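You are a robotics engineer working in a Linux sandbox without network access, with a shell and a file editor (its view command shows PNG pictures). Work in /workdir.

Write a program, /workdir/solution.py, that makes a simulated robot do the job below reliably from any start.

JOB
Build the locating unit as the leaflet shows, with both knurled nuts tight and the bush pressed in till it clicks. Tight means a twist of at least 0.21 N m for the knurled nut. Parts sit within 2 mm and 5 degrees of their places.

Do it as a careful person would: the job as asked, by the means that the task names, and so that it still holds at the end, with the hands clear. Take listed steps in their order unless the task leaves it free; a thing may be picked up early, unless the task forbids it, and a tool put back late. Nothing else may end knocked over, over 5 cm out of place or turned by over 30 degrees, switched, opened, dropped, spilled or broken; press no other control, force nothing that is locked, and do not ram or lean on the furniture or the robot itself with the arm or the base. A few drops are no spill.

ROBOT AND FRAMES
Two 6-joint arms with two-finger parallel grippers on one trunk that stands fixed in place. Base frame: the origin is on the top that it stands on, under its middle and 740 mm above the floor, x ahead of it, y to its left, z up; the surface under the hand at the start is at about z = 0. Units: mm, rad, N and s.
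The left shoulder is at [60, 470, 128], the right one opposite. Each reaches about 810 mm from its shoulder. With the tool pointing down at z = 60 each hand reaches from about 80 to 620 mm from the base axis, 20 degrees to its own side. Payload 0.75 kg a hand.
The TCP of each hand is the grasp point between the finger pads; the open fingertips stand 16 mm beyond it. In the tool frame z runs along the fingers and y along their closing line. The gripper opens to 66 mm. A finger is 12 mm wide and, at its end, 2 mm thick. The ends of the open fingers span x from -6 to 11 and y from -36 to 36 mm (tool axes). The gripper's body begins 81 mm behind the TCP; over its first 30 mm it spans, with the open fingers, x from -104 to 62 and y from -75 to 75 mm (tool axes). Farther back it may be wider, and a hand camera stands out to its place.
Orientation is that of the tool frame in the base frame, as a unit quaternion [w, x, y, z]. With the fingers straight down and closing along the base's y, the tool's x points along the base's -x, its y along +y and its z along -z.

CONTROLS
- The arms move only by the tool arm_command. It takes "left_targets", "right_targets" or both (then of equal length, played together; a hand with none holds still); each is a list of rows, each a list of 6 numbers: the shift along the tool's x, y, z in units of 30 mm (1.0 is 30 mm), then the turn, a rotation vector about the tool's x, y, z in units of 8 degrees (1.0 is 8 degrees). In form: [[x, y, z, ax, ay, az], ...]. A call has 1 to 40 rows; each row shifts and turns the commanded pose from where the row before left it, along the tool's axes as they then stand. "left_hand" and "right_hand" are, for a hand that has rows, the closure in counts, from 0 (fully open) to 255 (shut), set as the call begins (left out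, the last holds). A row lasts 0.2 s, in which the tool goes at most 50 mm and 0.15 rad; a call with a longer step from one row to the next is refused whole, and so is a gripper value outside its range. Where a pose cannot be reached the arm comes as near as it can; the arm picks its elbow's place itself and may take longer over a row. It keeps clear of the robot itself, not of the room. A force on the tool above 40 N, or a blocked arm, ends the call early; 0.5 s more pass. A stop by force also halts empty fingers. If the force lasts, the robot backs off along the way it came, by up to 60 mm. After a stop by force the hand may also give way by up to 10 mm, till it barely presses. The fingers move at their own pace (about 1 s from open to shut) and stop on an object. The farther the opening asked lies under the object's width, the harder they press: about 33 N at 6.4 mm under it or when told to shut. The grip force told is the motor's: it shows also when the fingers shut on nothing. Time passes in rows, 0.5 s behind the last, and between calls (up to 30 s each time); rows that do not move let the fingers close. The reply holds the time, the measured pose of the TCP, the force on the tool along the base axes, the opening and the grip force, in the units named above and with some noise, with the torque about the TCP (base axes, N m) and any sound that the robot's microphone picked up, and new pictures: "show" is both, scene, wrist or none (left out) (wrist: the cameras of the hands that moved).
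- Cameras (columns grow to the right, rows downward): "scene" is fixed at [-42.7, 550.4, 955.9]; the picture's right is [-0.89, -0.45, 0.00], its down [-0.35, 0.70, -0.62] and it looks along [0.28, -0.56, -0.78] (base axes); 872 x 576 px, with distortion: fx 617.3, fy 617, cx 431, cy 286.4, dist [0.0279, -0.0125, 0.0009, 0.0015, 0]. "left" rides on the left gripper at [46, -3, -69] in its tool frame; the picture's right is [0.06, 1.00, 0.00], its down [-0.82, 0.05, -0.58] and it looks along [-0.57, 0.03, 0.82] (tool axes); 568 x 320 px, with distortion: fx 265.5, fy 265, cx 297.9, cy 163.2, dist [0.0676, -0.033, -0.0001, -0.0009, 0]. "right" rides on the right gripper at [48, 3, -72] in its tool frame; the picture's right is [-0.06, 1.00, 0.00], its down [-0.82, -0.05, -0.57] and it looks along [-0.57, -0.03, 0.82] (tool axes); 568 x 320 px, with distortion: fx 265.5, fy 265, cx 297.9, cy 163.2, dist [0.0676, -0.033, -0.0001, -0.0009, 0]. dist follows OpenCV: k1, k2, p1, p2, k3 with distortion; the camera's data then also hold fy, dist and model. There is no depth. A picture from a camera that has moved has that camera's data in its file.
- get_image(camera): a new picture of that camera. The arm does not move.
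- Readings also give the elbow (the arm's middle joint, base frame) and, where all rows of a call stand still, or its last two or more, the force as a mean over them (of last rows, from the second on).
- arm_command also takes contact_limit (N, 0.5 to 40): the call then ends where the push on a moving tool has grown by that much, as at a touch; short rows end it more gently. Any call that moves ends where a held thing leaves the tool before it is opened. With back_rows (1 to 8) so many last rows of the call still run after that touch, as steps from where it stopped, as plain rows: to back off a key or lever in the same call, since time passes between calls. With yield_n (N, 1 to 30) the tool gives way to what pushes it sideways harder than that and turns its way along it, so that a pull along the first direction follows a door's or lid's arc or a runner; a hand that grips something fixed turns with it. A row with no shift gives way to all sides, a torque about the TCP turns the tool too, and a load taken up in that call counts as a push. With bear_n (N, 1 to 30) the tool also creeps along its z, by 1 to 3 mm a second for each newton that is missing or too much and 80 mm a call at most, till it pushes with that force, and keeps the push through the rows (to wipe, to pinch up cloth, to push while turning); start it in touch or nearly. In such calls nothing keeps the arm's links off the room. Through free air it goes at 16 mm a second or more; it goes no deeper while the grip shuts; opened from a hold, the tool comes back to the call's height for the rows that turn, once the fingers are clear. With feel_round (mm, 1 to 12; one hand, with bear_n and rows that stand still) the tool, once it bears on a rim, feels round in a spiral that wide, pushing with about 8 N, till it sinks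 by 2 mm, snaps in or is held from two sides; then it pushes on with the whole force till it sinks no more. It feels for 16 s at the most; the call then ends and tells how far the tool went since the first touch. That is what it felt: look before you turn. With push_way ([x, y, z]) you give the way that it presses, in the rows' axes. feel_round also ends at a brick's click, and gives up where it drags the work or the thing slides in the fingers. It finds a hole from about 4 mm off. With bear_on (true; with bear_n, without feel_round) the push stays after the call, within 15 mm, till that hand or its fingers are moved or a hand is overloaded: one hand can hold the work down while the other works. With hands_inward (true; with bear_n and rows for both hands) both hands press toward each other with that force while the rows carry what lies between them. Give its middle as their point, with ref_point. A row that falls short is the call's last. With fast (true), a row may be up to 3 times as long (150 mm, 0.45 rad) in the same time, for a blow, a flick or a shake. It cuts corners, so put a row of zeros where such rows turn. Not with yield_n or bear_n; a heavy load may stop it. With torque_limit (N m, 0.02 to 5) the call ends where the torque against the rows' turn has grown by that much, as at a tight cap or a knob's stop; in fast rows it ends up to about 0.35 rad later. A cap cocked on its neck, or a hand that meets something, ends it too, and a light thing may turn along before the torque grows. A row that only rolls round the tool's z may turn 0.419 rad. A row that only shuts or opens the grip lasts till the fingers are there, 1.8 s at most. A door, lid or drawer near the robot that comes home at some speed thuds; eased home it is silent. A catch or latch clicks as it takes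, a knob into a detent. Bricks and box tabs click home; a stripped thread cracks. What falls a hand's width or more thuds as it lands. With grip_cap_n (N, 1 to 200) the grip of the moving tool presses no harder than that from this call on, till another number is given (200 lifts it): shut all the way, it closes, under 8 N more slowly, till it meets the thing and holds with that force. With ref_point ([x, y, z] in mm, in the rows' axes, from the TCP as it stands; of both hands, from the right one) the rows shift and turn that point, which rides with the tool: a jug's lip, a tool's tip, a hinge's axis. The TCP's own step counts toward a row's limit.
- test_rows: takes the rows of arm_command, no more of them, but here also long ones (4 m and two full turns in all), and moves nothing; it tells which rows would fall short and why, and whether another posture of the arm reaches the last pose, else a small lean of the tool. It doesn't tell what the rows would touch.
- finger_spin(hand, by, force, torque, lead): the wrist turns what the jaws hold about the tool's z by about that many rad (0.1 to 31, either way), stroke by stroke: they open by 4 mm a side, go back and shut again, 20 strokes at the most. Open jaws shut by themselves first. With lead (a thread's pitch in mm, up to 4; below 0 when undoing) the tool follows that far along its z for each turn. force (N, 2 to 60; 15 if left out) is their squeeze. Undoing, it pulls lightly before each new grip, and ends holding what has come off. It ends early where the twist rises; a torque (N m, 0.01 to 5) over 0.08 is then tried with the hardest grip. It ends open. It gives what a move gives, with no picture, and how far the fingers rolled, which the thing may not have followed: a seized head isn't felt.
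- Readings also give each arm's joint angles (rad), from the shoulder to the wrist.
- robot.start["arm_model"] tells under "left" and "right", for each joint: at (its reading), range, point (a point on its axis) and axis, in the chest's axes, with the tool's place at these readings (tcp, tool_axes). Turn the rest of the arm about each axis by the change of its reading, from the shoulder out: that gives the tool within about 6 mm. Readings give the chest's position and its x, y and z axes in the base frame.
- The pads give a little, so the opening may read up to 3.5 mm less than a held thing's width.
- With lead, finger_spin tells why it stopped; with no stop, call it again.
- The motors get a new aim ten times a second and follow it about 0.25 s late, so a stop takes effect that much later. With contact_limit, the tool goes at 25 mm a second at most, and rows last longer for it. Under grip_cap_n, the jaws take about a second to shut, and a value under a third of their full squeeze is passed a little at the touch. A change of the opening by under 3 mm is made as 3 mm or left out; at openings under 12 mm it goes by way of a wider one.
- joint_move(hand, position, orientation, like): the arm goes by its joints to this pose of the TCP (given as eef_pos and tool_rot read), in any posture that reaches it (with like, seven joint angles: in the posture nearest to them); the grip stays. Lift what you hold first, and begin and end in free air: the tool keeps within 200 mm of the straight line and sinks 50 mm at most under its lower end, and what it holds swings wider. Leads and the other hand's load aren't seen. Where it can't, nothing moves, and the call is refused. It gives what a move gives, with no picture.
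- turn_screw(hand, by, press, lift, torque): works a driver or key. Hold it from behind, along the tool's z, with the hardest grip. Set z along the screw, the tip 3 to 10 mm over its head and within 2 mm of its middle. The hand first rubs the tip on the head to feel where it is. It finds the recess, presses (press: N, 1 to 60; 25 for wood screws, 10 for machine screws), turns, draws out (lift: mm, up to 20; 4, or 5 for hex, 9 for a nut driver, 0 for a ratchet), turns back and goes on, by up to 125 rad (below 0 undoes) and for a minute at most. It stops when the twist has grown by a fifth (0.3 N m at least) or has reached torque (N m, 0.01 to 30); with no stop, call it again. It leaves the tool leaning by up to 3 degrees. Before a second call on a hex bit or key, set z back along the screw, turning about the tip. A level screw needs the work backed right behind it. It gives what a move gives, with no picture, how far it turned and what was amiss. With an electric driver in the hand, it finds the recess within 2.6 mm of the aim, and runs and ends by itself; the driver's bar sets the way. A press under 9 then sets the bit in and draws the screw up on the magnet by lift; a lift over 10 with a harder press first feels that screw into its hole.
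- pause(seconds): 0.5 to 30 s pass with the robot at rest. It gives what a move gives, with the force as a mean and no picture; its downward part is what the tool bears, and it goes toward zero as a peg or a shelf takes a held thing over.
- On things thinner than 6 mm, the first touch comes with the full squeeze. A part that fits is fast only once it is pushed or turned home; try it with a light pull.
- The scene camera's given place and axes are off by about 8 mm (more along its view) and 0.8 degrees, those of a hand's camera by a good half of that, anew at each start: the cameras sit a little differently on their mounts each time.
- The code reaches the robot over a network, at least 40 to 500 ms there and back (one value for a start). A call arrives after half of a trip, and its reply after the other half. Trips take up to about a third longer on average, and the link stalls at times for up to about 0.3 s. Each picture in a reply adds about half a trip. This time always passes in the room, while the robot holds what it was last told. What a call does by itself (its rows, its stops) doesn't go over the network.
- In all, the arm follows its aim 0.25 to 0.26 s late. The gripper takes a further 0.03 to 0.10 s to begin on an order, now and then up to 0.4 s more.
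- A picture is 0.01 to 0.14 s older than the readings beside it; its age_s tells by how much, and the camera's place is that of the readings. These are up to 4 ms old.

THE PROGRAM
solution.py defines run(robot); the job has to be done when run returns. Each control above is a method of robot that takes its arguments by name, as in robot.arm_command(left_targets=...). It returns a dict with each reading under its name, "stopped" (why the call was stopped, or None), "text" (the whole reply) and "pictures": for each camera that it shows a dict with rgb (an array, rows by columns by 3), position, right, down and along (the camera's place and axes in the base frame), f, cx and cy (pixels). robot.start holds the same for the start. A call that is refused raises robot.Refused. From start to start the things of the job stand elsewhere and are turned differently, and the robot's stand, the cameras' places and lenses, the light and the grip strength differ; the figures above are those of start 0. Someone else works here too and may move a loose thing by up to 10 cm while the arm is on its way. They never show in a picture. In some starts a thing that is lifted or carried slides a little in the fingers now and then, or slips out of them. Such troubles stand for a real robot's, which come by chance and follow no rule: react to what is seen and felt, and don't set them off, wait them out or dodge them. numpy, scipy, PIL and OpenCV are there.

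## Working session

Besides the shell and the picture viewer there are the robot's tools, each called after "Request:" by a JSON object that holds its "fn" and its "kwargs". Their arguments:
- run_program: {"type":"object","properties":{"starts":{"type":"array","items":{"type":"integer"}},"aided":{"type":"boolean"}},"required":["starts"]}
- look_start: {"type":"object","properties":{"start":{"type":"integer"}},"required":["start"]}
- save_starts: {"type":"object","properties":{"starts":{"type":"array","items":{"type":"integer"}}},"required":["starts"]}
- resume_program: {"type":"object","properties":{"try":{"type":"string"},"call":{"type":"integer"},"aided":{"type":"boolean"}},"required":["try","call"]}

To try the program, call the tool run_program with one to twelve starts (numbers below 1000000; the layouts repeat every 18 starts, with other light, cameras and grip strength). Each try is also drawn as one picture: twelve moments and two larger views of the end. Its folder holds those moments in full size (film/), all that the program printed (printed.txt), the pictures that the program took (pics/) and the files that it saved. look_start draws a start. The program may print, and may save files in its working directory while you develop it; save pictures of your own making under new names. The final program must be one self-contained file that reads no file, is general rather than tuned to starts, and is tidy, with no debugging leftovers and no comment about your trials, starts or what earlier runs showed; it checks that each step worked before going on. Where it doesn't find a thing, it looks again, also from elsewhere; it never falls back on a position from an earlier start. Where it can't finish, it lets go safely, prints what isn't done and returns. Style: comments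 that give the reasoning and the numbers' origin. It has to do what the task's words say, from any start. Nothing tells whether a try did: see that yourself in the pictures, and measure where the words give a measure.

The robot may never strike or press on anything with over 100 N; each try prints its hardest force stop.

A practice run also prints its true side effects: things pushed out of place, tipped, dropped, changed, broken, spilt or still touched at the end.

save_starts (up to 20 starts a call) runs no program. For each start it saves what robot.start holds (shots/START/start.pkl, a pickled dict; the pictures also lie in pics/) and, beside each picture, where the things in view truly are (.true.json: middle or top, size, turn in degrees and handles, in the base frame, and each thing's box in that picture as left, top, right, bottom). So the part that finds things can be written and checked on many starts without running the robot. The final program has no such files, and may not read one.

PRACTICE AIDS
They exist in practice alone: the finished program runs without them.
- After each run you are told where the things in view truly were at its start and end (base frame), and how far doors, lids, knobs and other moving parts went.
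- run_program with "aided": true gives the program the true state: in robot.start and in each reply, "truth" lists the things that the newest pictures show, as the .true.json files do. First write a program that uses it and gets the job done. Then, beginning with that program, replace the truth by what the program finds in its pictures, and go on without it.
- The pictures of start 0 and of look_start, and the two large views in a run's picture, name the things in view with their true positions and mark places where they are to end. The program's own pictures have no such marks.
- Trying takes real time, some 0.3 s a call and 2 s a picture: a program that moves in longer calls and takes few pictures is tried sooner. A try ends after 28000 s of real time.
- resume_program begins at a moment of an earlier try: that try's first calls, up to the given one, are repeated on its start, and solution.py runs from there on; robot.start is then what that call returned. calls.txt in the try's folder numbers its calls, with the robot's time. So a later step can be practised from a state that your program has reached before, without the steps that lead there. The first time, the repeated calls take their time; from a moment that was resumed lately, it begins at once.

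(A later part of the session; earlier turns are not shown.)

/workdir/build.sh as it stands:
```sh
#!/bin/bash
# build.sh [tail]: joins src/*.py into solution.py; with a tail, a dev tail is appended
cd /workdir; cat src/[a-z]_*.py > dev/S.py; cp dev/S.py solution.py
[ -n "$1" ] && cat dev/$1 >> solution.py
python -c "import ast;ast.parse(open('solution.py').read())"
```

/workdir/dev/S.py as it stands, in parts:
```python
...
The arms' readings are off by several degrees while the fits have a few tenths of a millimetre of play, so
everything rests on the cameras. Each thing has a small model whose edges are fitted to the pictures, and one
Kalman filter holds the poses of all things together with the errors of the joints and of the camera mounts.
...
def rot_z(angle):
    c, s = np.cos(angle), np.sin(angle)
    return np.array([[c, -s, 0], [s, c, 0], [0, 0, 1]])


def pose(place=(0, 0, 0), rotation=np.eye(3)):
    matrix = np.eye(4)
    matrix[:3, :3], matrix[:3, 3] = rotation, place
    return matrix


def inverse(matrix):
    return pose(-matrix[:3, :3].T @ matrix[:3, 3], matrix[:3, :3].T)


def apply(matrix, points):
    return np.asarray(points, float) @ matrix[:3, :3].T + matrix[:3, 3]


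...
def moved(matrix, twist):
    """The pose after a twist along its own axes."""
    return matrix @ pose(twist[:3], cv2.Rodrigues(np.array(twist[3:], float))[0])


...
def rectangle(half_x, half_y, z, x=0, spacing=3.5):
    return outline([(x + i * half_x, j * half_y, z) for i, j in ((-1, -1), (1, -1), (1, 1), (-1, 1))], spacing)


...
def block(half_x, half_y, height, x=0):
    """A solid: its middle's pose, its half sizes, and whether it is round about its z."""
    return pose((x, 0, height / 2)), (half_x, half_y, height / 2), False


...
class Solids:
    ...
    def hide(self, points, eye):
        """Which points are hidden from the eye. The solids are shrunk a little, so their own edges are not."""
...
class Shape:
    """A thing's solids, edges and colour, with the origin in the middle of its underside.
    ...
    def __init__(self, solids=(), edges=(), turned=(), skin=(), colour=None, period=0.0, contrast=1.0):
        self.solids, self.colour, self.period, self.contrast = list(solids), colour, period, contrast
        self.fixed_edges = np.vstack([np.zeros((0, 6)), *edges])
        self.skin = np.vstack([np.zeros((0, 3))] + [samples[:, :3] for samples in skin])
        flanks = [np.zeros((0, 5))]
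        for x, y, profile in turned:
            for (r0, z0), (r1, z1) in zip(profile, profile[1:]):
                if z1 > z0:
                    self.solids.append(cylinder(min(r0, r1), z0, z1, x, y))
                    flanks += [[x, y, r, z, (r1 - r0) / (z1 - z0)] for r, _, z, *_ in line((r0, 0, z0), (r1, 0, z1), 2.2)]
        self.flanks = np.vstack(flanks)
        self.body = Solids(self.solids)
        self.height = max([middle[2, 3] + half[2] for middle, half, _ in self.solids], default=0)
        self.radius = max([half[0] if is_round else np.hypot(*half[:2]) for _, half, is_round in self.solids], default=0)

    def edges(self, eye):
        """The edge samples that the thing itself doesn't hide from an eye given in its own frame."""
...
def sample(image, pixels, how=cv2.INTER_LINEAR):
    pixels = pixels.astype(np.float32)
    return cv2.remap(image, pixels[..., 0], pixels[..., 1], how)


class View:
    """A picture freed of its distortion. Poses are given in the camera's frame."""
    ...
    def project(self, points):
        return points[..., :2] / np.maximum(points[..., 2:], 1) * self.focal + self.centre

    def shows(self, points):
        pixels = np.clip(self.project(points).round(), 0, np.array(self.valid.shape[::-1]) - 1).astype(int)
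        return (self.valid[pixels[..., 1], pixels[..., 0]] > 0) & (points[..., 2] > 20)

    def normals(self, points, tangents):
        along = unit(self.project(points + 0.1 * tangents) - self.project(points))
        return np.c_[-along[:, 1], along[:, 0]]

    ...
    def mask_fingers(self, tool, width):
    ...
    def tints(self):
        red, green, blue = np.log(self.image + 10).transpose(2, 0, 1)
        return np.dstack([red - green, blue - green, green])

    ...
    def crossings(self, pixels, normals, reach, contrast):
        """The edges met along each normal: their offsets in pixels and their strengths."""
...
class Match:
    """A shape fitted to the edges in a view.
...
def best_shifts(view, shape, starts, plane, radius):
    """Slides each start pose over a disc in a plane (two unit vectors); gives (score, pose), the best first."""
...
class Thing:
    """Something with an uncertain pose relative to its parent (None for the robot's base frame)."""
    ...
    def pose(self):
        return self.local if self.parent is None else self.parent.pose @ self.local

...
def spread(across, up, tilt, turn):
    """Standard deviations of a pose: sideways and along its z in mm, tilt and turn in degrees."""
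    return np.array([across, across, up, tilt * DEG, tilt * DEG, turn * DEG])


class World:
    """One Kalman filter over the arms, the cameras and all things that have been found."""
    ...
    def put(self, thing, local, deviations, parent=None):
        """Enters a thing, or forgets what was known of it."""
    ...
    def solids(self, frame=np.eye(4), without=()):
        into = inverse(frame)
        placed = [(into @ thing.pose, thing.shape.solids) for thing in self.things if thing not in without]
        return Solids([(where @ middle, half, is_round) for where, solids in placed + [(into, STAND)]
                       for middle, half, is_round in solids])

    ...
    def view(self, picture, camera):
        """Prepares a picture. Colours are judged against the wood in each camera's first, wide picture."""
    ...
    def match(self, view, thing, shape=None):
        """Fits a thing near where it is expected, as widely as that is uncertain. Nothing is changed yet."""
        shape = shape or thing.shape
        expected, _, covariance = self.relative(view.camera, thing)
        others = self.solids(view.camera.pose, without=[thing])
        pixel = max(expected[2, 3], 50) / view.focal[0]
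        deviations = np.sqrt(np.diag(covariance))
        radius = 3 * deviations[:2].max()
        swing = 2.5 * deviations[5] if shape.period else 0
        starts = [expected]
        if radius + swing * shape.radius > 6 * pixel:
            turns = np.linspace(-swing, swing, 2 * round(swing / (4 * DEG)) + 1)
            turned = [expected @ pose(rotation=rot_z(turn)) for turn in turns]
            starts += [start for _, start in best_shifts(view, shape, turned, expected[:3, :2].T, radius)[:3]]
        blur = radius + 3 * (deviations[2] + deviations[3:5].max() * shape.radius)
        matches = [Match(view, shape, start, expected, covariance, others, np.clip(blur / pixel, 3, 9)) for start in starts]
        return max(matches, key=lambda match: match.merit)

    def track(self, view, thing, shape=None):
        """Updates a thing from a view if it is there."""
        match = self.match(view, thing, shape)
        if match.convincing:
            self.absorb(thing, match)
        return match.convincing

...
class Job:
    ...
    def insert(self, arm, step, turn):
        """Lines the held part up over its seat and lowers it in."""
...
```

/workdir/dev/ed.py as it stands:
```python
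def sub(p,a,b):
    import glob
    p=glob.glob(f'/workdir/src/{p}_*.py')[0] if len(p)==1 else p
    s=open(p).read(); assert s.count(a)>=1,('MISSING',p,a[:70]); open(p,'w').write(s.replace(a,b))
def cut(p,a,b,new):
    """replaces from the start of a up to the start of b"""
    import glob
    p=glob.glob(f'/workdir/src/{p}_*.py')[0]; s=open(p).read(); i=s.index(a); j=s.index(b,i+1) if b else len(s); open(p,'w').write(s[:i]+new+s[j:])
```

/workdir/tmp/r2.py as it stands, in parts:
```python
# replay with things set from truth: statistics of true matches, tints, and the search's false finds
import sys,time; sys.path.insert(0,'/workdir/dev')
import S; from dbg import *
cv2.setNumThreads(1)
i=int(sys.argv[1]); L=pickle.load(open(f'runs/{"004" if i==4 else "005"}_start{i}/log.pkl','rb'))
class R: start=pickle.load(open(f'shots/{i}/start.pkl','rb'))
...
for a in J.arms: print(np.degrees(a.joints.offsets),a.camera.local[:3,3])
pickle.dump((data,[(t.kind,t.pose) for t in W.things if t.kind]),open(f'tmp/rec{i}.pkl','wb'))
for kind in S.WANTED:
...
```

View /workdir/tmp/a.png

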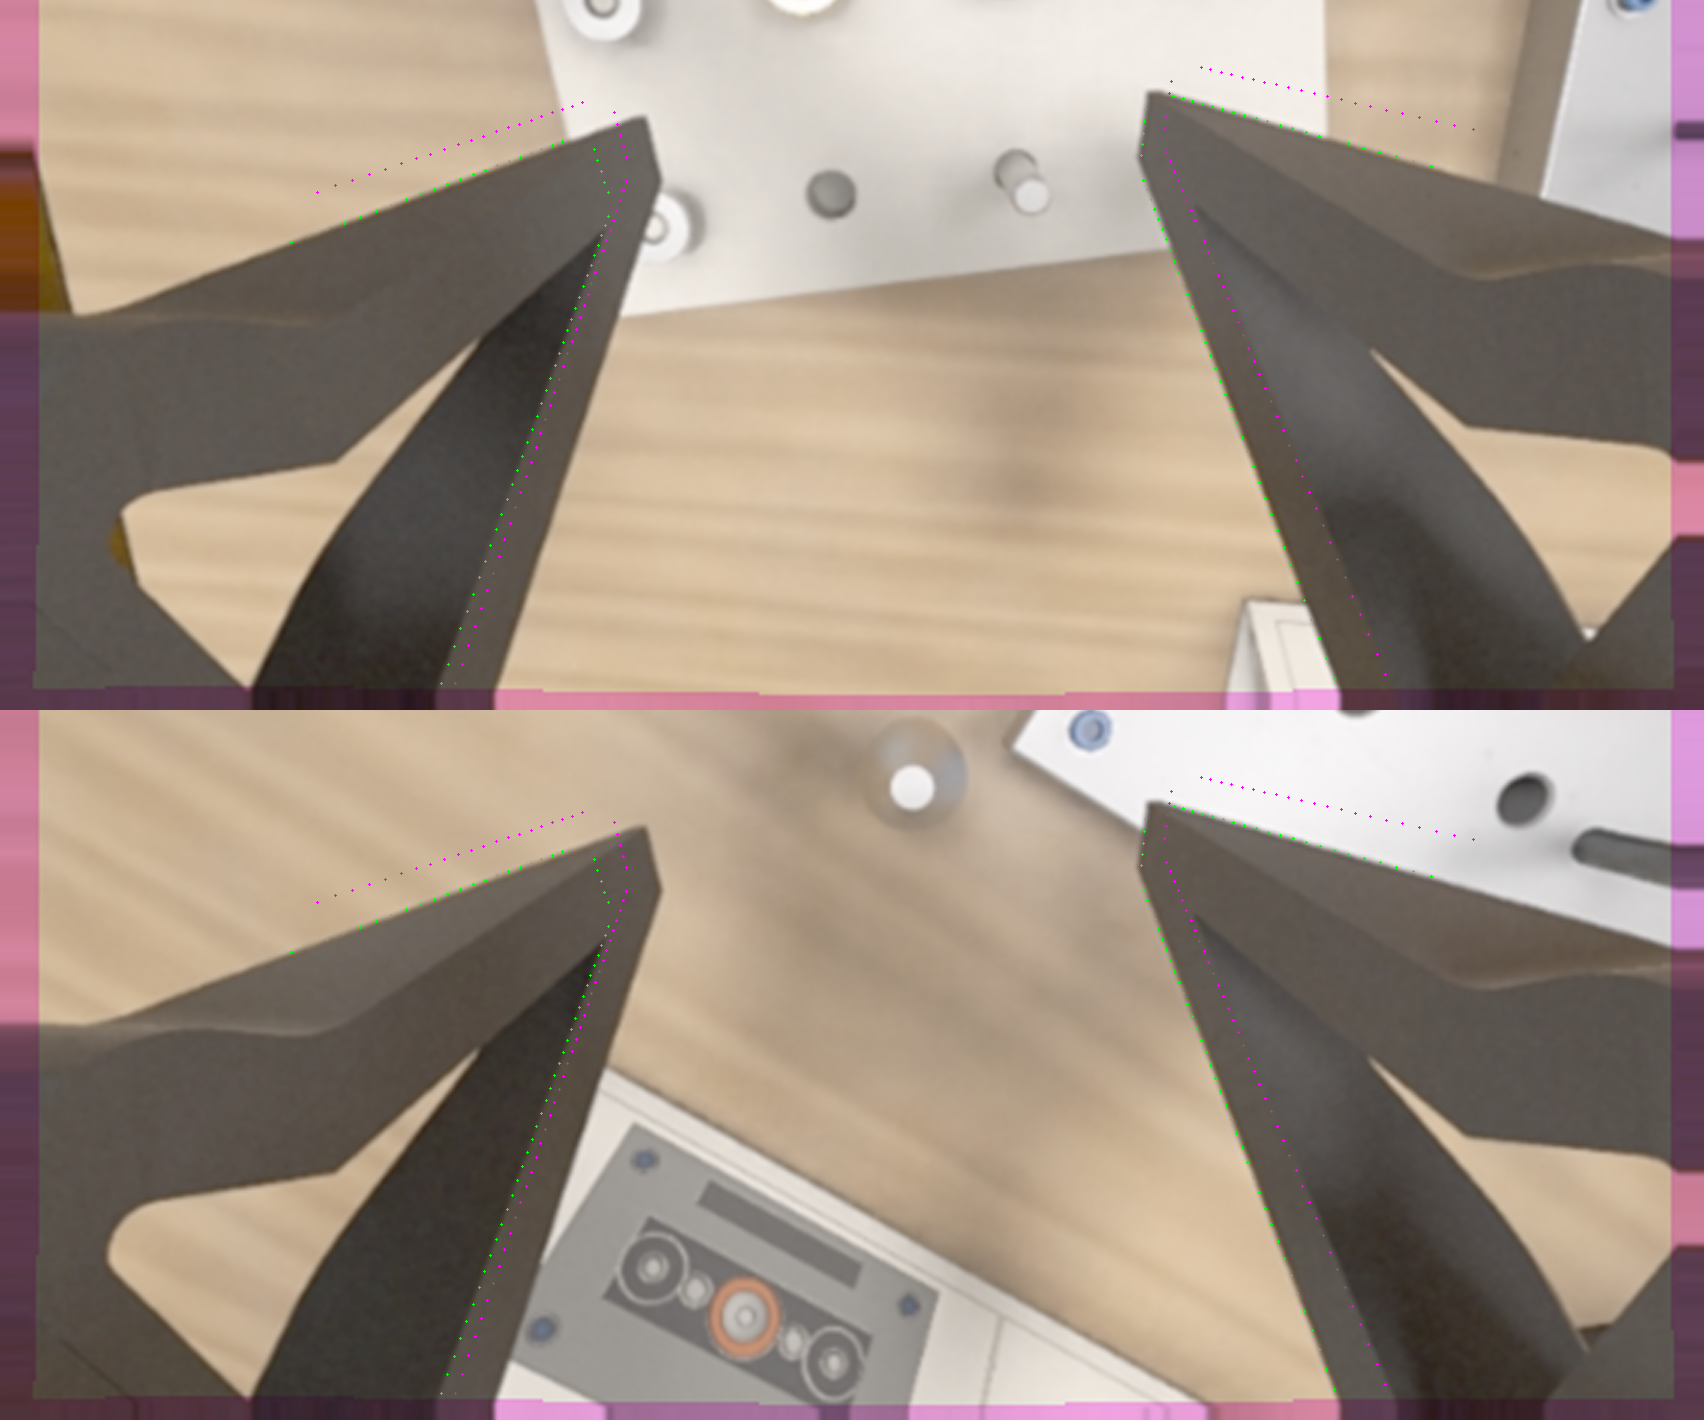

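```bash
cd /workdir && python - <<'E'
import sys; sys.path.insert(0,'dev')
from ed import *
sub('b',"        self.radius = max([half[0] if is_round else np.hypot(*half[:2]) for _, half, is_round in self.solids], default=0)",
"        self.radius = np.linalg.norm(self.fixed_edges[:, :2], axis=1).max(initial=0)")
cut('d',"        pixel = max(expected[2, 3], 50)","    def track(",'''        pixel = max(expected[2, 3], 50) / view.focal[0]
        deviations = np.sqrt(np.diag(covariance))
        radius = min(3 * deviations[:2].max(), 120)
        swing = 2.5 * deviations[5] if shape.period else 0
        starts = [expected]
        if radius + swing * shape.radius > 6 * pixel and expected[2, 3] > 50:
            # Turn and height are stepped so that the outline shifts by some five pixels from one to the next.
            span = shape.radius / pixel / 5
            turns = np.linspace(-swing, swing, 2 * min(round(swing * span), 5) + 1) if swing * span > 0.5 else [0]
            rise = 2.5 * deviations[2]
            count = min(round(rise / np.linalg.norm(expected[:3, 3]) * span), 3)
            tried = [expected @ pose((0, 0, up), rot_z(turn)) for turn in turns
                     for up in (np.linspace(-rise, rise, 2 * count + 1) if count else [0])]
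            starts += [start for _, start in best_shifts(view, shape, tried, expected[:3, :2].T, radius)[:4]]
        blur = radius + 3 * (deviations[2] + deviations[3:5].max() * shape.radius)
        matches = [Match(view, shape, start, expected, covariance, others, np.clip(blur / pixel, 3, 8)) for start in starts]
        return max(matches, key=lambda match: match.merit)

''')
E
./build.sh; export OMP_NUM_THREADS=1 OPENBLAS_NUM_THREADS=1; (python tmp/r2.py 4; python tmp/r2.py 6)>tmp/o1 & (python tmp/r2.py 13; python tmp/r2.py 16) > tmp/o2; wait; cat tmp/o1 tmp/o2 | grep -v shim
cat > tmp/col.py <<'E'
import sys,time; sys.path.insert(0,'/workdir/dev')
import S; from dbg import *
acc={}
def collect(v,cam,W):
    for th in W.things:
        if not th.kind: continue
        M=S.inverse(cam)@th.pose; sk=th.shape.skin; sk=sk[~th.shape.body.hide(sk,S.inverse(M)[:3,3])]; P=S.apply(M,sk)
        ok=v.shows(P)&~W.solids(cam,[th]).hide(P,np.zeros(3))
        if ok.sum()>3 and (M[2,3]<450 or v.focal[0]>400): t=S.sample(v.tints,v.project(P[ok])[None])[0]-v.wood; acc.setdefault(th.kind,[]).append(np.r_[np.median(t,0),np.median(S.sample(v.image,v.project(P[ok])[None])[0].max(1))])
for i in(4,6,13,16):
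    data,things=pickle.load(open(f'tmp/rec{i}.pkl','rb')); L=pickle.load(open(f'runs/{"004" if i==4 else "005"}_start{i}/log.pkl','rb'))
    W=S.World()
    for k,M in things: W.put(S.Thing(k),M,np.zeros(6))
    ws={}
    for d in data:
        v=S.View(L[d['k']]['pictures'][d['h']],None); v.mask_fingers(S.inverse(d['mount']),d['width']); v.wood=d['wood']; collect(v,d['cam'],W)
        t=v.tints[v.valid>0]; w=(t[:,0]>.1)&(t[:,0]<.5)&(t[:,1]<-.18)&(t[:,1]>-.7)&(t[:,2]>4.2); ws.setdefault(d['h'],[]).append(np.median(t[w],0))
    for h in ws: print(i,h,'wood',np.percentile(ws[h],[5,50,95],axis=0).T.round(2).tolist())
for k,a in acc.items(): print(k,len(a),np.percentile(a,[2,10,50,90,98],axis=0).T.round(2).tolist())
E
python tmp/col.py
```

```text
[ 1.53 -0.9   1.04 -4.32 -2.41  8.48] [ 50.58  -1.38 -70.94]
[-1.25 -0.04  0.01  1.49  1.    5.82] [ 53.42   3.7  -81.74]
base 13 q [0.25 0.39 0.91] c [1. 1. 1.] s [2.79 6.9  8.07]
board 7 q [0.9  0.93 1.  ] c [0.79 0.81 0.92] s [2.   2.54 2.63]
riser 7 q [0.81 0.83 0.93] c [0.75 0.9  1.  ] s [1.74 4.19 5.22]
retainer 10 q [0.67 0.7  0.81] c [0.72 0.81 0.87] s [2.62 3.71 5.09]
ring 11 q [0.27 0.93 0.97] c [0.41 0.98 1.  ] s [1.85 3.79 6.47]
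nut 16 q [0.   0.22 0.78] c [0.07 0.52 0.92] s [1.43 4.18 6.77]
bush 8 q [0.68 0.68 0.9 ] c [0.   0.38 0.92] s [0.74 1.49 2.39]
washer 10 q [0.73 0.8  0.86] c [0.99 1.   1.  ] s [2.85 4.44 4.79]
dowel 18 q [0.2  0.56 0.83] c [0.58 0.63 0.89] s [1.78 2.63 3.09]
pin 15 q [0.16 0.2  0.81] c [0.04 0.17 0.33] s [2.75 4.87 5.14]
[('base', [241.5, 48.9, -0.2]), ('board', [222.8, -246.9, -0.1])]
[ 0.64  0.08 -0.25 -0.59  1.23 -8.23] [ 44.23  -3.61 -74.24]
[ 0.5   0.13  0.17 -0.93 -0.52  0.02] [ 51.54   1.53 -70.67]
base 53 q [0.75 0.82 0.88] c [0.95 1.   1.  ] s [1.09 1.83 2.09]
board 14 q [0.87 0.91 1.  ] c [0.88 0.88 0.91] s [1.13 1.53 2.29]
riser 10 q [0.87 0.88 0.95] c [0.98 0.98 1.  ] s [0.99 2.34 3.24]
retainer 18 q [0.77 0.78 0.84] c [0.74 0.79 0.82] s [0.83 1.94 2.39]
ring 5 q [0.95 0.95 0.96] c [0.98 0.99 1.  ] s [0.74 0.86 0.93]
nut 54 q [0.59 0.65 0.78] c [0.39 0.83 0.91] s [0.8  2.05 2.67]
bush 13 q [0.57 0.78 0.85] c [0.   0.01 0.69] s [1.01 1.6  1.71]
washer 15 q [0.61 0.67 0.81] c [0.97 0.99 1.  ] s [1.84 2.29 3.01]
dowel 36 q [0.33 0.65 0.8 ] c [0.54 0.61 0.82] s [1.03 1.99 2.7 ]
pin 25 q [0.57 0.65 0.76] c [0.15 0.24 0.5 ] s [1.39 2.09 2.72]
[('base', [339.3, 50.0, -0.1]), ('board', [358.1, -197.5, -0.3])]
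[-1.55 -0.49  0.32  1.73 -2.95  2.29] [ 54.3   -1.   -76.87]
[-0.19  0.64 -0.99 -0.56  1.83 -0.38] [ 46.75   7.24 -67.67]
base 52 q [0.81 0.87 0.92] c [0.98 0.99 1.  ] s [1.12 1.82 3.68]
board 14 q [0.88 0.96 0.97] c [0.89 0.96 0.98] s [1.35 2.03 2.37]
riser 41 q [0.72 0.79 0.93] c [0.47 0.87 1.  ] s [1.19 2.15 2.87]
retainer 18 q [0.75 0.79 0.85] c [0.78 0.81 0.85] s [0.79 1.68 2.61]
ring 10 q [0.92 0.93 0.96] c [1. 1. 1.] s [0.76 1.08 1.26]
nut 58 q [0.62 0.71 0.77] c [0.61 0.9  0.94] s [0.75 1.71 2.63]
bush 20 q [0.56 0.75 0.8 ] c [0.02 0.64 0.84] s [0.91 1.35 2.1 ]
washer 24 q [0.61 0.67 0.75] c [0.76 0.83 1.  ] s [2.85 3.35 4.23]
dowel 41 q [0.66 0.75 0.82] c [0.56 0.65 0.83] s [1.87 2.87 3.83]
pin 11 q [0.64 0.88 0.9 ] c [0.   0.   0.02] s [2.88 3.14 3.15]
[('base', [340.4, -50.7, 0.1]), ('board', [384.5, -328.9, -0.3])]
[ 0.89 -0.56  0.73 -3.42 -1.46  0.27] [ 46.75  -1.26 -64.23]
[ 0.25  0.14  0.35 -1.06 -0.78 -1.11] [ 52.88   6.85 -73.74]
base 52 q [0.84 0.86 0.91] c [0.96 0.99 1.  ] s [1.18 1.95 5.28]
board 13 q [0.87 0.9  0.98] c [0.88 0.9  0.94] s [1.17 1.58 1.76]
riser 16 q [0.69 0.87 0.97] c [0.61 0.71 1.  ] s [0.93 1.71 2.12]
retainer 48 q [0.72 0.83 0.89] c [0.82 0.85 0.88] s [0.7  1.43 2.39]
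ring 2 q [0.98 0.98 0.99] c [1. 1. 1.] s [0.96 1.16 1.21]
nut 40 q [0.63 0.69 0.83] c [0.65 0.9  0.93] s [0.69 1.5  3.59]
bush 13 q [0.54 0.82 0.87] c [0.   0.07 0.91] s [0.83 1.5  1.83]
washer 15 q [0.55 0.7  0.88] c [0.98 0.98 1.  ] s [2.09 3.64 3.74]
dowel 36 q [0.5  0.77 0.84] c [0.57 0.7  0.82] s [2.97 3.7  3.96]
pin 36 q [0.65 0.69 0.78] c [0.25 0.34 0.42] s [3.7  4.58 4.66]
[('base', [291.3, 98.9, -0.1]), ('board', [261.9, -184.6, -0.3])]
4 left wood [[0.21, 0.21, 0.22], [-0.32, -0.3, -0.28], [4.81, 4.94, 5.02]]
4 right wood [[0.2, 0.22, 0.22], [-0.32, -0.29, -0.25], [4.84, 4.89, 4.97]]
6 left wood [[0.18, 0.19, 0.2], [-0.3, -0.28, -0.26], [4.84, 4.97, 5.06]]
6 right wood [[0.15, 0.16, 0.16], [-0.3, -0.29, -0.27], [4.68, 4.77, 4.88]]
13 left wood [[0.17, 0.17, 0.18], [-0.29, -0.28, -0.26], [4.92, 5.05, 5.13]]
13 right wood [[0.17, 0.18, 0.18], [-0.31, -0.29, -0.27], [4.82, 4.93, 5.03]]
16 left wood [[0.21, 0.22, 0.22], [-0.34, -0.32, -0.3], [4.93, 5.08, 5.14]]
16 right wood [[0.17, 0.18, 0.19], [-0.34, -0.32, -0.3], [4.93, 5.03, 5.1]]
base 202 [[-0.21, -0.21, -0.2, -0.19, -0.19], [0.27, 0.27, 0.29, 0.31, 0.32], [-0.22, -0.13, 0.08, 0.35, 0.5], [101.15, 113.23, 151.4, 207.7, 233.36]]
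board 154 [[-0.18, -0.18, -0.17, -0.16, -0.16], [0.2, 0.21, 0.23, 0.26, 0.27], [0.02, 0.27, 0.41, 0.56, 0.63], [135.48, 171.13, 219.67, 248.78, 254.16]]
ring 45 [[0.23, 0.28, 0.38, 0.41, 0.42], [-0.62, -0.59, -0.46, -0.19, -0.08], [-0.18, -0.14, -0.05, 0.08, 0.13], [194.4, 206.37, 227.68, 249.83, 254.0]]
nut 223 [[-0.2, -0.19, -0.18, -0.16, -0.16], [0.21, 0.23, 0.28, 0.32, 0.33], [-1.23, -1.04, -0.84, -0.47, -0.13], [33.09, 42.59, 55.67, 82.34, 115.05]]
bush 73 [[-0.18, -0.15, 0.02, 0.04, 0.06], [-0.38, -0.35, -0.27, 0.08, 0.3], [-0.49, -0.42, -0.1, 0.51, 0.57], [104.36, 113.0, 142.39, 235.5, 254.66]]
washer 90 [[-0.2, -0.2, -0.18, -0.16, -0.14], [0.21, 0.24, 0.28, 0.32, 0.34], [-0.44, -0.35, 0.11, 0.55, 0.57], [87.5, 103.59, 146.79, 233.98, 254.87]]
dowel 204 [[-0.18, -0.17, -0.16, -0.14, -0.12], [0.18, 0.19, 0.22, 0.24, 0.25], [-0.42, -0.28, 0.01, 0.18, 0.32], [83.72, 104.59, 142.26, 169.89, 204.97]]
pin 112 [[-0.15, -0.13, -0.07, -0.02, 0.01], [-0.02, 0.03, 0.14, 0.19, 0.23], [-0.48, -0.44, -0.27, -0.08, -0.02], [88.1, 94.4, 118.84, 137.12, 152.17]]
leaflet 62 [[-0.18, -0.17, -0.16, -0.16, -0.15], [0.2, 0.2, 0.22, 0.25, 0.25], [-0.35, -0.15, 0.06, 0.19, 0.26], [100.83, 114.78, 154.21, 181.73, 205.88]]
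riser 123 [[-0.18, -0.14, -0.05, 0.02, 0.04], [-1.27, -1.12, -0.74, -0.54, -0.39], [0.13, 0.23, 0.42, 0.53, 0.56], [193.43, 201.36, 253.51, 254.7, 254.92]]
retainer 131 [[-0.2, -0.2, -0.19, -0.17, -0.16], [0.24, 0.27, 0.29, 0.32, 0.33], [-1.32, -1.02, -0.88, -0.66, -0.34], [36.67, 45.17, 53.01, 65.7, 91.14]]
red shim 47 [[0.39, 0.62, 0.74, 0.95, 1.0], [0.18, 0.2, 0.22, 0.24, 0.25], [-1.06, -0.95, -0.63, -0.34, -0.16], [124.44, 153.84, 204.2, 253.53, 254.11]]
green shim 53 [[-0.99, -0.96, -0.87, -0.72, -0.69], [-0.27, -0.25, -0.21, -0.12, -0.09], [-0.19, -0.14, 0.07, 0.21, 0.37], [103.6, 119.97, 141.69, 195.07, 210.69]]
blue shim 52 [[-0.8, -0.79, -0.72, -0.61, -0.54], [0.73, 0.77, 0.84, 0.87, 0.88], [-0.49, -0.4, -0.25, -0.16, 0.09], [149.56, 160.68, 187.61, 219.39, 241.49]]
```

```bash
cd /workdir && cat > dev/dims.py <<'E'
"""fits a shape's sizes to views with known poses. obs: list of (view, pose in camera, others, key, sigma6)"""
import numpy as np, S
def fit(make,x0,sig,obs,names=None,its=6):
    x=np.array(x0,float); sig=np.array(sig,float); n=len(x); keys=sorted({o[3] for o in obs}); K={k:n+2*i for i,k in enumerate(keys)}
    N=n+2*len(keys); z=np.zeros(N); z[:n]=x; z0=z.copy(); pri=np.r_[sig,np.full(N-n,.7)]; D=[np.zeros(6) for o in obs]
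    for it in range(its):
        H=np.diag(1/pri**2); b=-(z-z0)/pri**2; width=[1.5,1.2,1,.8,.7,.6,.6,.6][it]; sh=make(*z[:n]); shs=[make(*(z[:n]+1e-4*np.eye(n)[j])) for j in range(n)]; st=[]; qs=[]
        for (v,M0,others,key,s6),d in zip(obs,D):
            k=K[key]; M=S.moved(M0@S.pose((z[k],z[k+1],0)),d); eye=S.inverse(M)[:3,3]
            def allE(s):
                h=s.body.hide; s.body.hide=lambda p,e:np.zeros(len(p),bool); E=s.edges(eye); s.body.hide=h; return E
            E=allE(sh); Es=[allE(s) for s in shs]
            if any(len(e)!=len(E) for e in Es): st.append(None); continue
            P=S.apply(M,E[:,:3]); ok=~sh.body.hide(E[:,:3],eye)&v.shows(P)&~others.hide(P,np.zeros(3))
            if ok.sum()<12: st.append(None); continue
            P=P[ok]; R=M[:3,:3]; px=v.project(P); nr=v.normals(P,E[ok,3:]@R.T); pull=nr*v.focal/P[:,2:]; pull=np.c_[pull,-(pull*P[:,:2]).sum(1)/P[:,2]]@R
            Jp=np.c_[pull,np.cross(E[ok,:3],pull)]; J=np.zeros((len(P),N)); J[:,k:k+2]=pull[:,:2]
            for j in range(n): J[:,j]=((Es[j][ok,:3]-E[ok,:3])*1e4*pull).sum(1)
            o,s=v.crossings(px,nr,4,sh.contrast); near=s*np.exp(-.5*(o/width)**2); t=near.sum(1)+1e-9; r=(near*o).sum(1)/t; w=t/(t+.25)*min(1,60/len(P))/.4**2
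            qs.append((s*(abs(o)<.5)).max(1).mean())
            A=Jp.T@(Jp*w[:,None])+np.diag(1/s6**2); B=Jp.T@(J*w[:,None]); a=Jp.T@(w*r)-d/s6**2; Ai=np.linalg.inv(A)
            H+=J.T@(J*w[:,None])-B.T@Ai@B; b+=J.T@(w*r)-B.T@Ai@a; st.append((Ai,B,a))
        dz=np.linalg.solve(H,b); z+=dz
        for d,s in zip(D,st):
            if s: d+=s[0]@(s[2]-s[1]@dz)
    sd=np.sqrt(np.diag(np.linalg.inv(H)))[:n]
    print(len(qs),'views q(.5px) %.2f'%np.mean(qs),' '.join(f'{nm}={a:.2f}±{s:.2f}' for nm,a,s in zip(make.__code__.co_varnames,z,sd)))
    return z[:n]
c=S.circle; rp=S.round_part
def plate(t):
    return lambda hx=62,hy=20,tx=62,ty=20,r1=5.7,r2=6.25,x1=48,x2=26: S.Shape([S.block(62,20,t)],[S.rectangle(tx,ty,t),S.rectangle(hx,hy,0)]+[c(r,t,s*x) for s in(-1,1) for x,r in((x1,r1),(x2,r2))])
MAKE={
 'washer':lambda R=13,rt=12.8,ri=6,t=4:rp([(R,0),(R,t)],[(R,0),(rt,t),(ri,t)],[],None),
 'nut':lambda R=15,rb=14.7,rt=14.5,ri=6,t=20:rp([(R,0),(R,20)],[(rb,0),(rt,t),(ri,t)],[],None),
 'dowel':lambda R=6,rb=5.5,rt=5.3,t=65:rp([(R,0),(R,65)],[(rb,0),(rt,t)],[],None),
 'bush':lambda R=11,rb=10.7,rf=14,zf=14,rt=13.7,ri=8.5,t=17:rp([(R,0),(R,zf),(rf,zf),(rf,t)],[(rb,0),(rf,zf),(rt,t),(ri,t)],[],None),
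 'ring':lambda R=17,rt=16.8,ri=8.5,t=12:rp([(R,0),(R,t)],[(R,0),(rt,t),(ri,t)],[],None),
 'pin':lambda rs=7.5,zs=27,R=11.3,r1=11.3,r2=8.7,rt=4,t=74:rp([(rs,0),(rs,zs),(R,zs),(r1,56),(r2,66),(rt,t)],[(rs,0),(R,zs),(rt,t)],[],None),
 'riser':plate(30),'blue shim':plate(5),'red shim':plate(3),
 'retainer':lambda hx=62,hy=20,tx=62,ty=20,r1=5.7,r2=6.25,rc=12.3,w1=14,w2=17.5,wz=14:S.Shape([S.block(62,20,14)],[S.rectangle(tx,ty,14),S.rectangle(hx,hy,0),c(rc,14),c(w1,wz),c(w2,wz)]+[c(r,14,s*x) for s in(-1,1) for x,r in((48,r1),(26,r2))]),
 'base':lambda tx=54.3,ty=89.3,bx=55,by=90,lx=-42.1,lw=6.9,ll=45,hr=6.5,sr=4,st=90,R=5,wr=5.1,wz=28,wx=41,wy=76,sy=48,dy=26:S.Shape([S.block(54.5,89.5,24)],[S.rectangle(tx,ty,24),S.rectangle(bx,by,0,spacing=7),S.rectangle(lw,ll,24,lx)]+[c(hr,24,0,y) for y in(-dy,dy)]+[c(sr,st,0,y) for y in(-sy,sy)]+[c(wr,wz,x,y) for x in(-wx,wx) for y in(-wy,wy)],turned=[(0,y,[(R,24),(R,st)]) for y in(-sy,sy)]),
 'board':lambda tx=129.6,ty=74.6,bx=130,by=75:S.Shape([S.block(130,75,22)],[S.rectangle(tx,ty,22,spacing=6),S.rectangle(bx,by,0,spacing=12)]),
}
E
cat > tmp/d1.py <<'E'
import sys,time; sys.path.insert(0,'/workdir/dev')
import S,dims; from dbg import *
obs={}
for i in(6,13,16,4):
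    data,things=pickle.load(open(f'tmp/rec{i}.pkl','rb')); L=pickle.load(open(f'runs/{"004" if i==4 else "005"}_start{i}/log.pkl','rb'))
    W=S.World()
    for k,M in things: W.put(S.Thing(k),M,np.zeros(6))
    for d in data:
        v=S.View(L[d['k']]['pictures'][d['h']],None); v.mask_fingers(S.inverse(d['mount']),d['width'])
        for j,(th,m) in enumerate(zip(W.things,d['ms'])):
            if m[1]>.6 and m[2]>.6 and m[5]<300 and m[4]<5.5 and len(obs.get(th.kind,[]))<130 and (th.kind!='base' or d['k']%2): obs.setdefault(th.kind,[]).append((v,S.inverse(d['cam'])@th.pose,W.solids(d['cam'],[th]),(i,j),S.spread(.3,.3,.1,.1)))
for k,mk in dims.MAKE.items():
    print(k,end=': '); dims.fit(mk,mk.__defaults__,[1.5]*len(mk.__defaults__),obs[k])
E
export OMP_NUM_THREADS=1 OPENBLAS_NUM_THREADS=1; python tmp/d1.py
```

```text
washer: 49 views q(.5px) 0.60 R=12.77±0.02 rt=12.77±0.01 ri=6.01±0.01 t=3.47±0.05
nut: 104 views q(.5px) 0.59 R=15.04±0.01 rb=14.27±0.03 rt=14.75±0.01 ri=5.62±0.01 t=20.44±0.04
dowel: 0 views q(.5px) nan R=6.00±1.50 rb=5.50±1.50 rt=5.30±1.50 t=65.00±1.50
bush: 45 views q(.5px) 0.81 R=11.52±0.06 rb=10.36±0.33 rf=13.72±0.01 zf=16.79±0.11 rt=13.70±0.01 ri=8.50±1.50 t=16.87±0.11
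ring: 14 views q(.5px) 0.89 R=16.85±0.04 rt=16.87±0.02 ri=8.36±0.03 t=11.57±0.08
pin: 0 views q(.5px) nan rs=7.50±1.50 zs=27.00±1.50 R=11.30±1.50 r1=11.30±1.50 r2=8.70±1.50 rt=4.00±1.50 t=74.00±1.50
riser: 31 views q(.5px) 0.97 hx=61.46±0.07 hy=19.39±0.06 tx=61.94±0.04 ty=19.90±0.01 r1=5.51±0.02 r2=6.11±0.02 x1=48.20±0.03 x2=26.12±0.03
blue shim: 25 views q(.5px) 0.86 hx=62.00±1.50 hy=19.47±0.11 tx=61.96±0.04 ty=20.01±0.02 r1=5.66±0.03 r2=6.26±0.02 x1=48.07±0.04 x2=26.09±0.03
red shim: 29 views q(.5px) 0.84 hx=61.23±0.24 hy=19.58±0.03 tx=62.01±0.04 ty=20.09±0.02 r1=5.79±0.02 r2=6.33±0.02 x1=48.14±0.04 x2=26.07±0.03
retainer: 0 views q(.5px) nan hx=62.00±1.50 hy=20.00±1.50 tx=62.00±1.50 ty=20.00±1.50 r1=5.70±1.50 r2=6.25±1.50 rc=12.30±1.50 w1=14.00±1.50 w2=17.50±1.50 wz=14.00±1.50
base: 79 views q(.5px) 0.79 tx=54.27±0.02 ty=89.21±0.02 bx=54.62±0.04 by=89.49±0.08 lx=-42.09±0.02 lw=6.87±0.02 ll=45.01±0.04 hr=6.51±0.02 sr=3.90±0.02 st=90.18±0.05 R=4.74±0.01 wr=4.95±0.02 wz=28.41±0.06 wx=41.07±0.03 wy=76.09±0.03 sy=48.09±0.02 dy=25.98±0.03
board: 0 views q(.5px) nan tx=129.60±1.50 ty=74.60±1.50 bx=130.00±1.50 by=75.00±1.50
numpy/_core/fromnumeric.py:3860: RuntimeWarning: Mean of empty slice.
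  return _methods._mean(a, axis=axis, dtype=dtype,
numpy/_core/_methods.py:144: RuntimeWarning: invalid value encountered in scalar divide
  ret = ret.dtype.type(ret / rcount)
```

```bash
cd /workdir && cat build.sh && wc -l src/*.py && ls dev tmp runs
```

```text
#!/bin/bash
# build.sh [tail]: joins src/*.py into solution.py; with a tail, a dev tail is appended
cd /workdir; cat src/[a-z]_*.py > dev/S.py; cp dev/S.py solution.py
[ -n "$1" ] && cat dev/$1 >> solution.py
python -c "import ast;ast.parse(open('solution.py').read())"
  117 src/a_geometry.py
  173 src/b_shapes.py
  193 src/c_vision.py
  220 src/d_world.py
  234 src/e_arm.py
   81 src/f_plan.py
  310 src/g_job.py
 1328 total
dev:
S.py
__pycache__
dbg.py
dims.py
ed.py
ex.py
fit.py
kin.py

runs:
002_start1
003_start0
004_start4
005_start13
005_start16
005_start6
006_start13
007_start13
008_start13
009_start9

tmp:
a.png
all.txt
b.png
c.png
cal1.pkl
cal1.py
cal2.py
cal3.pkl
cal3.py
cal4.py
cams.pkl
col.py
d.png
d1.py
m0.png
m1.png
m2.png
o1
o2
r1.py
r2.py
rec13.pkl
rec16.pkl
rec4.pkl
rec6.pkl
s0.png
s1.png
s1.py
s2.png
s2.py
t.py
```

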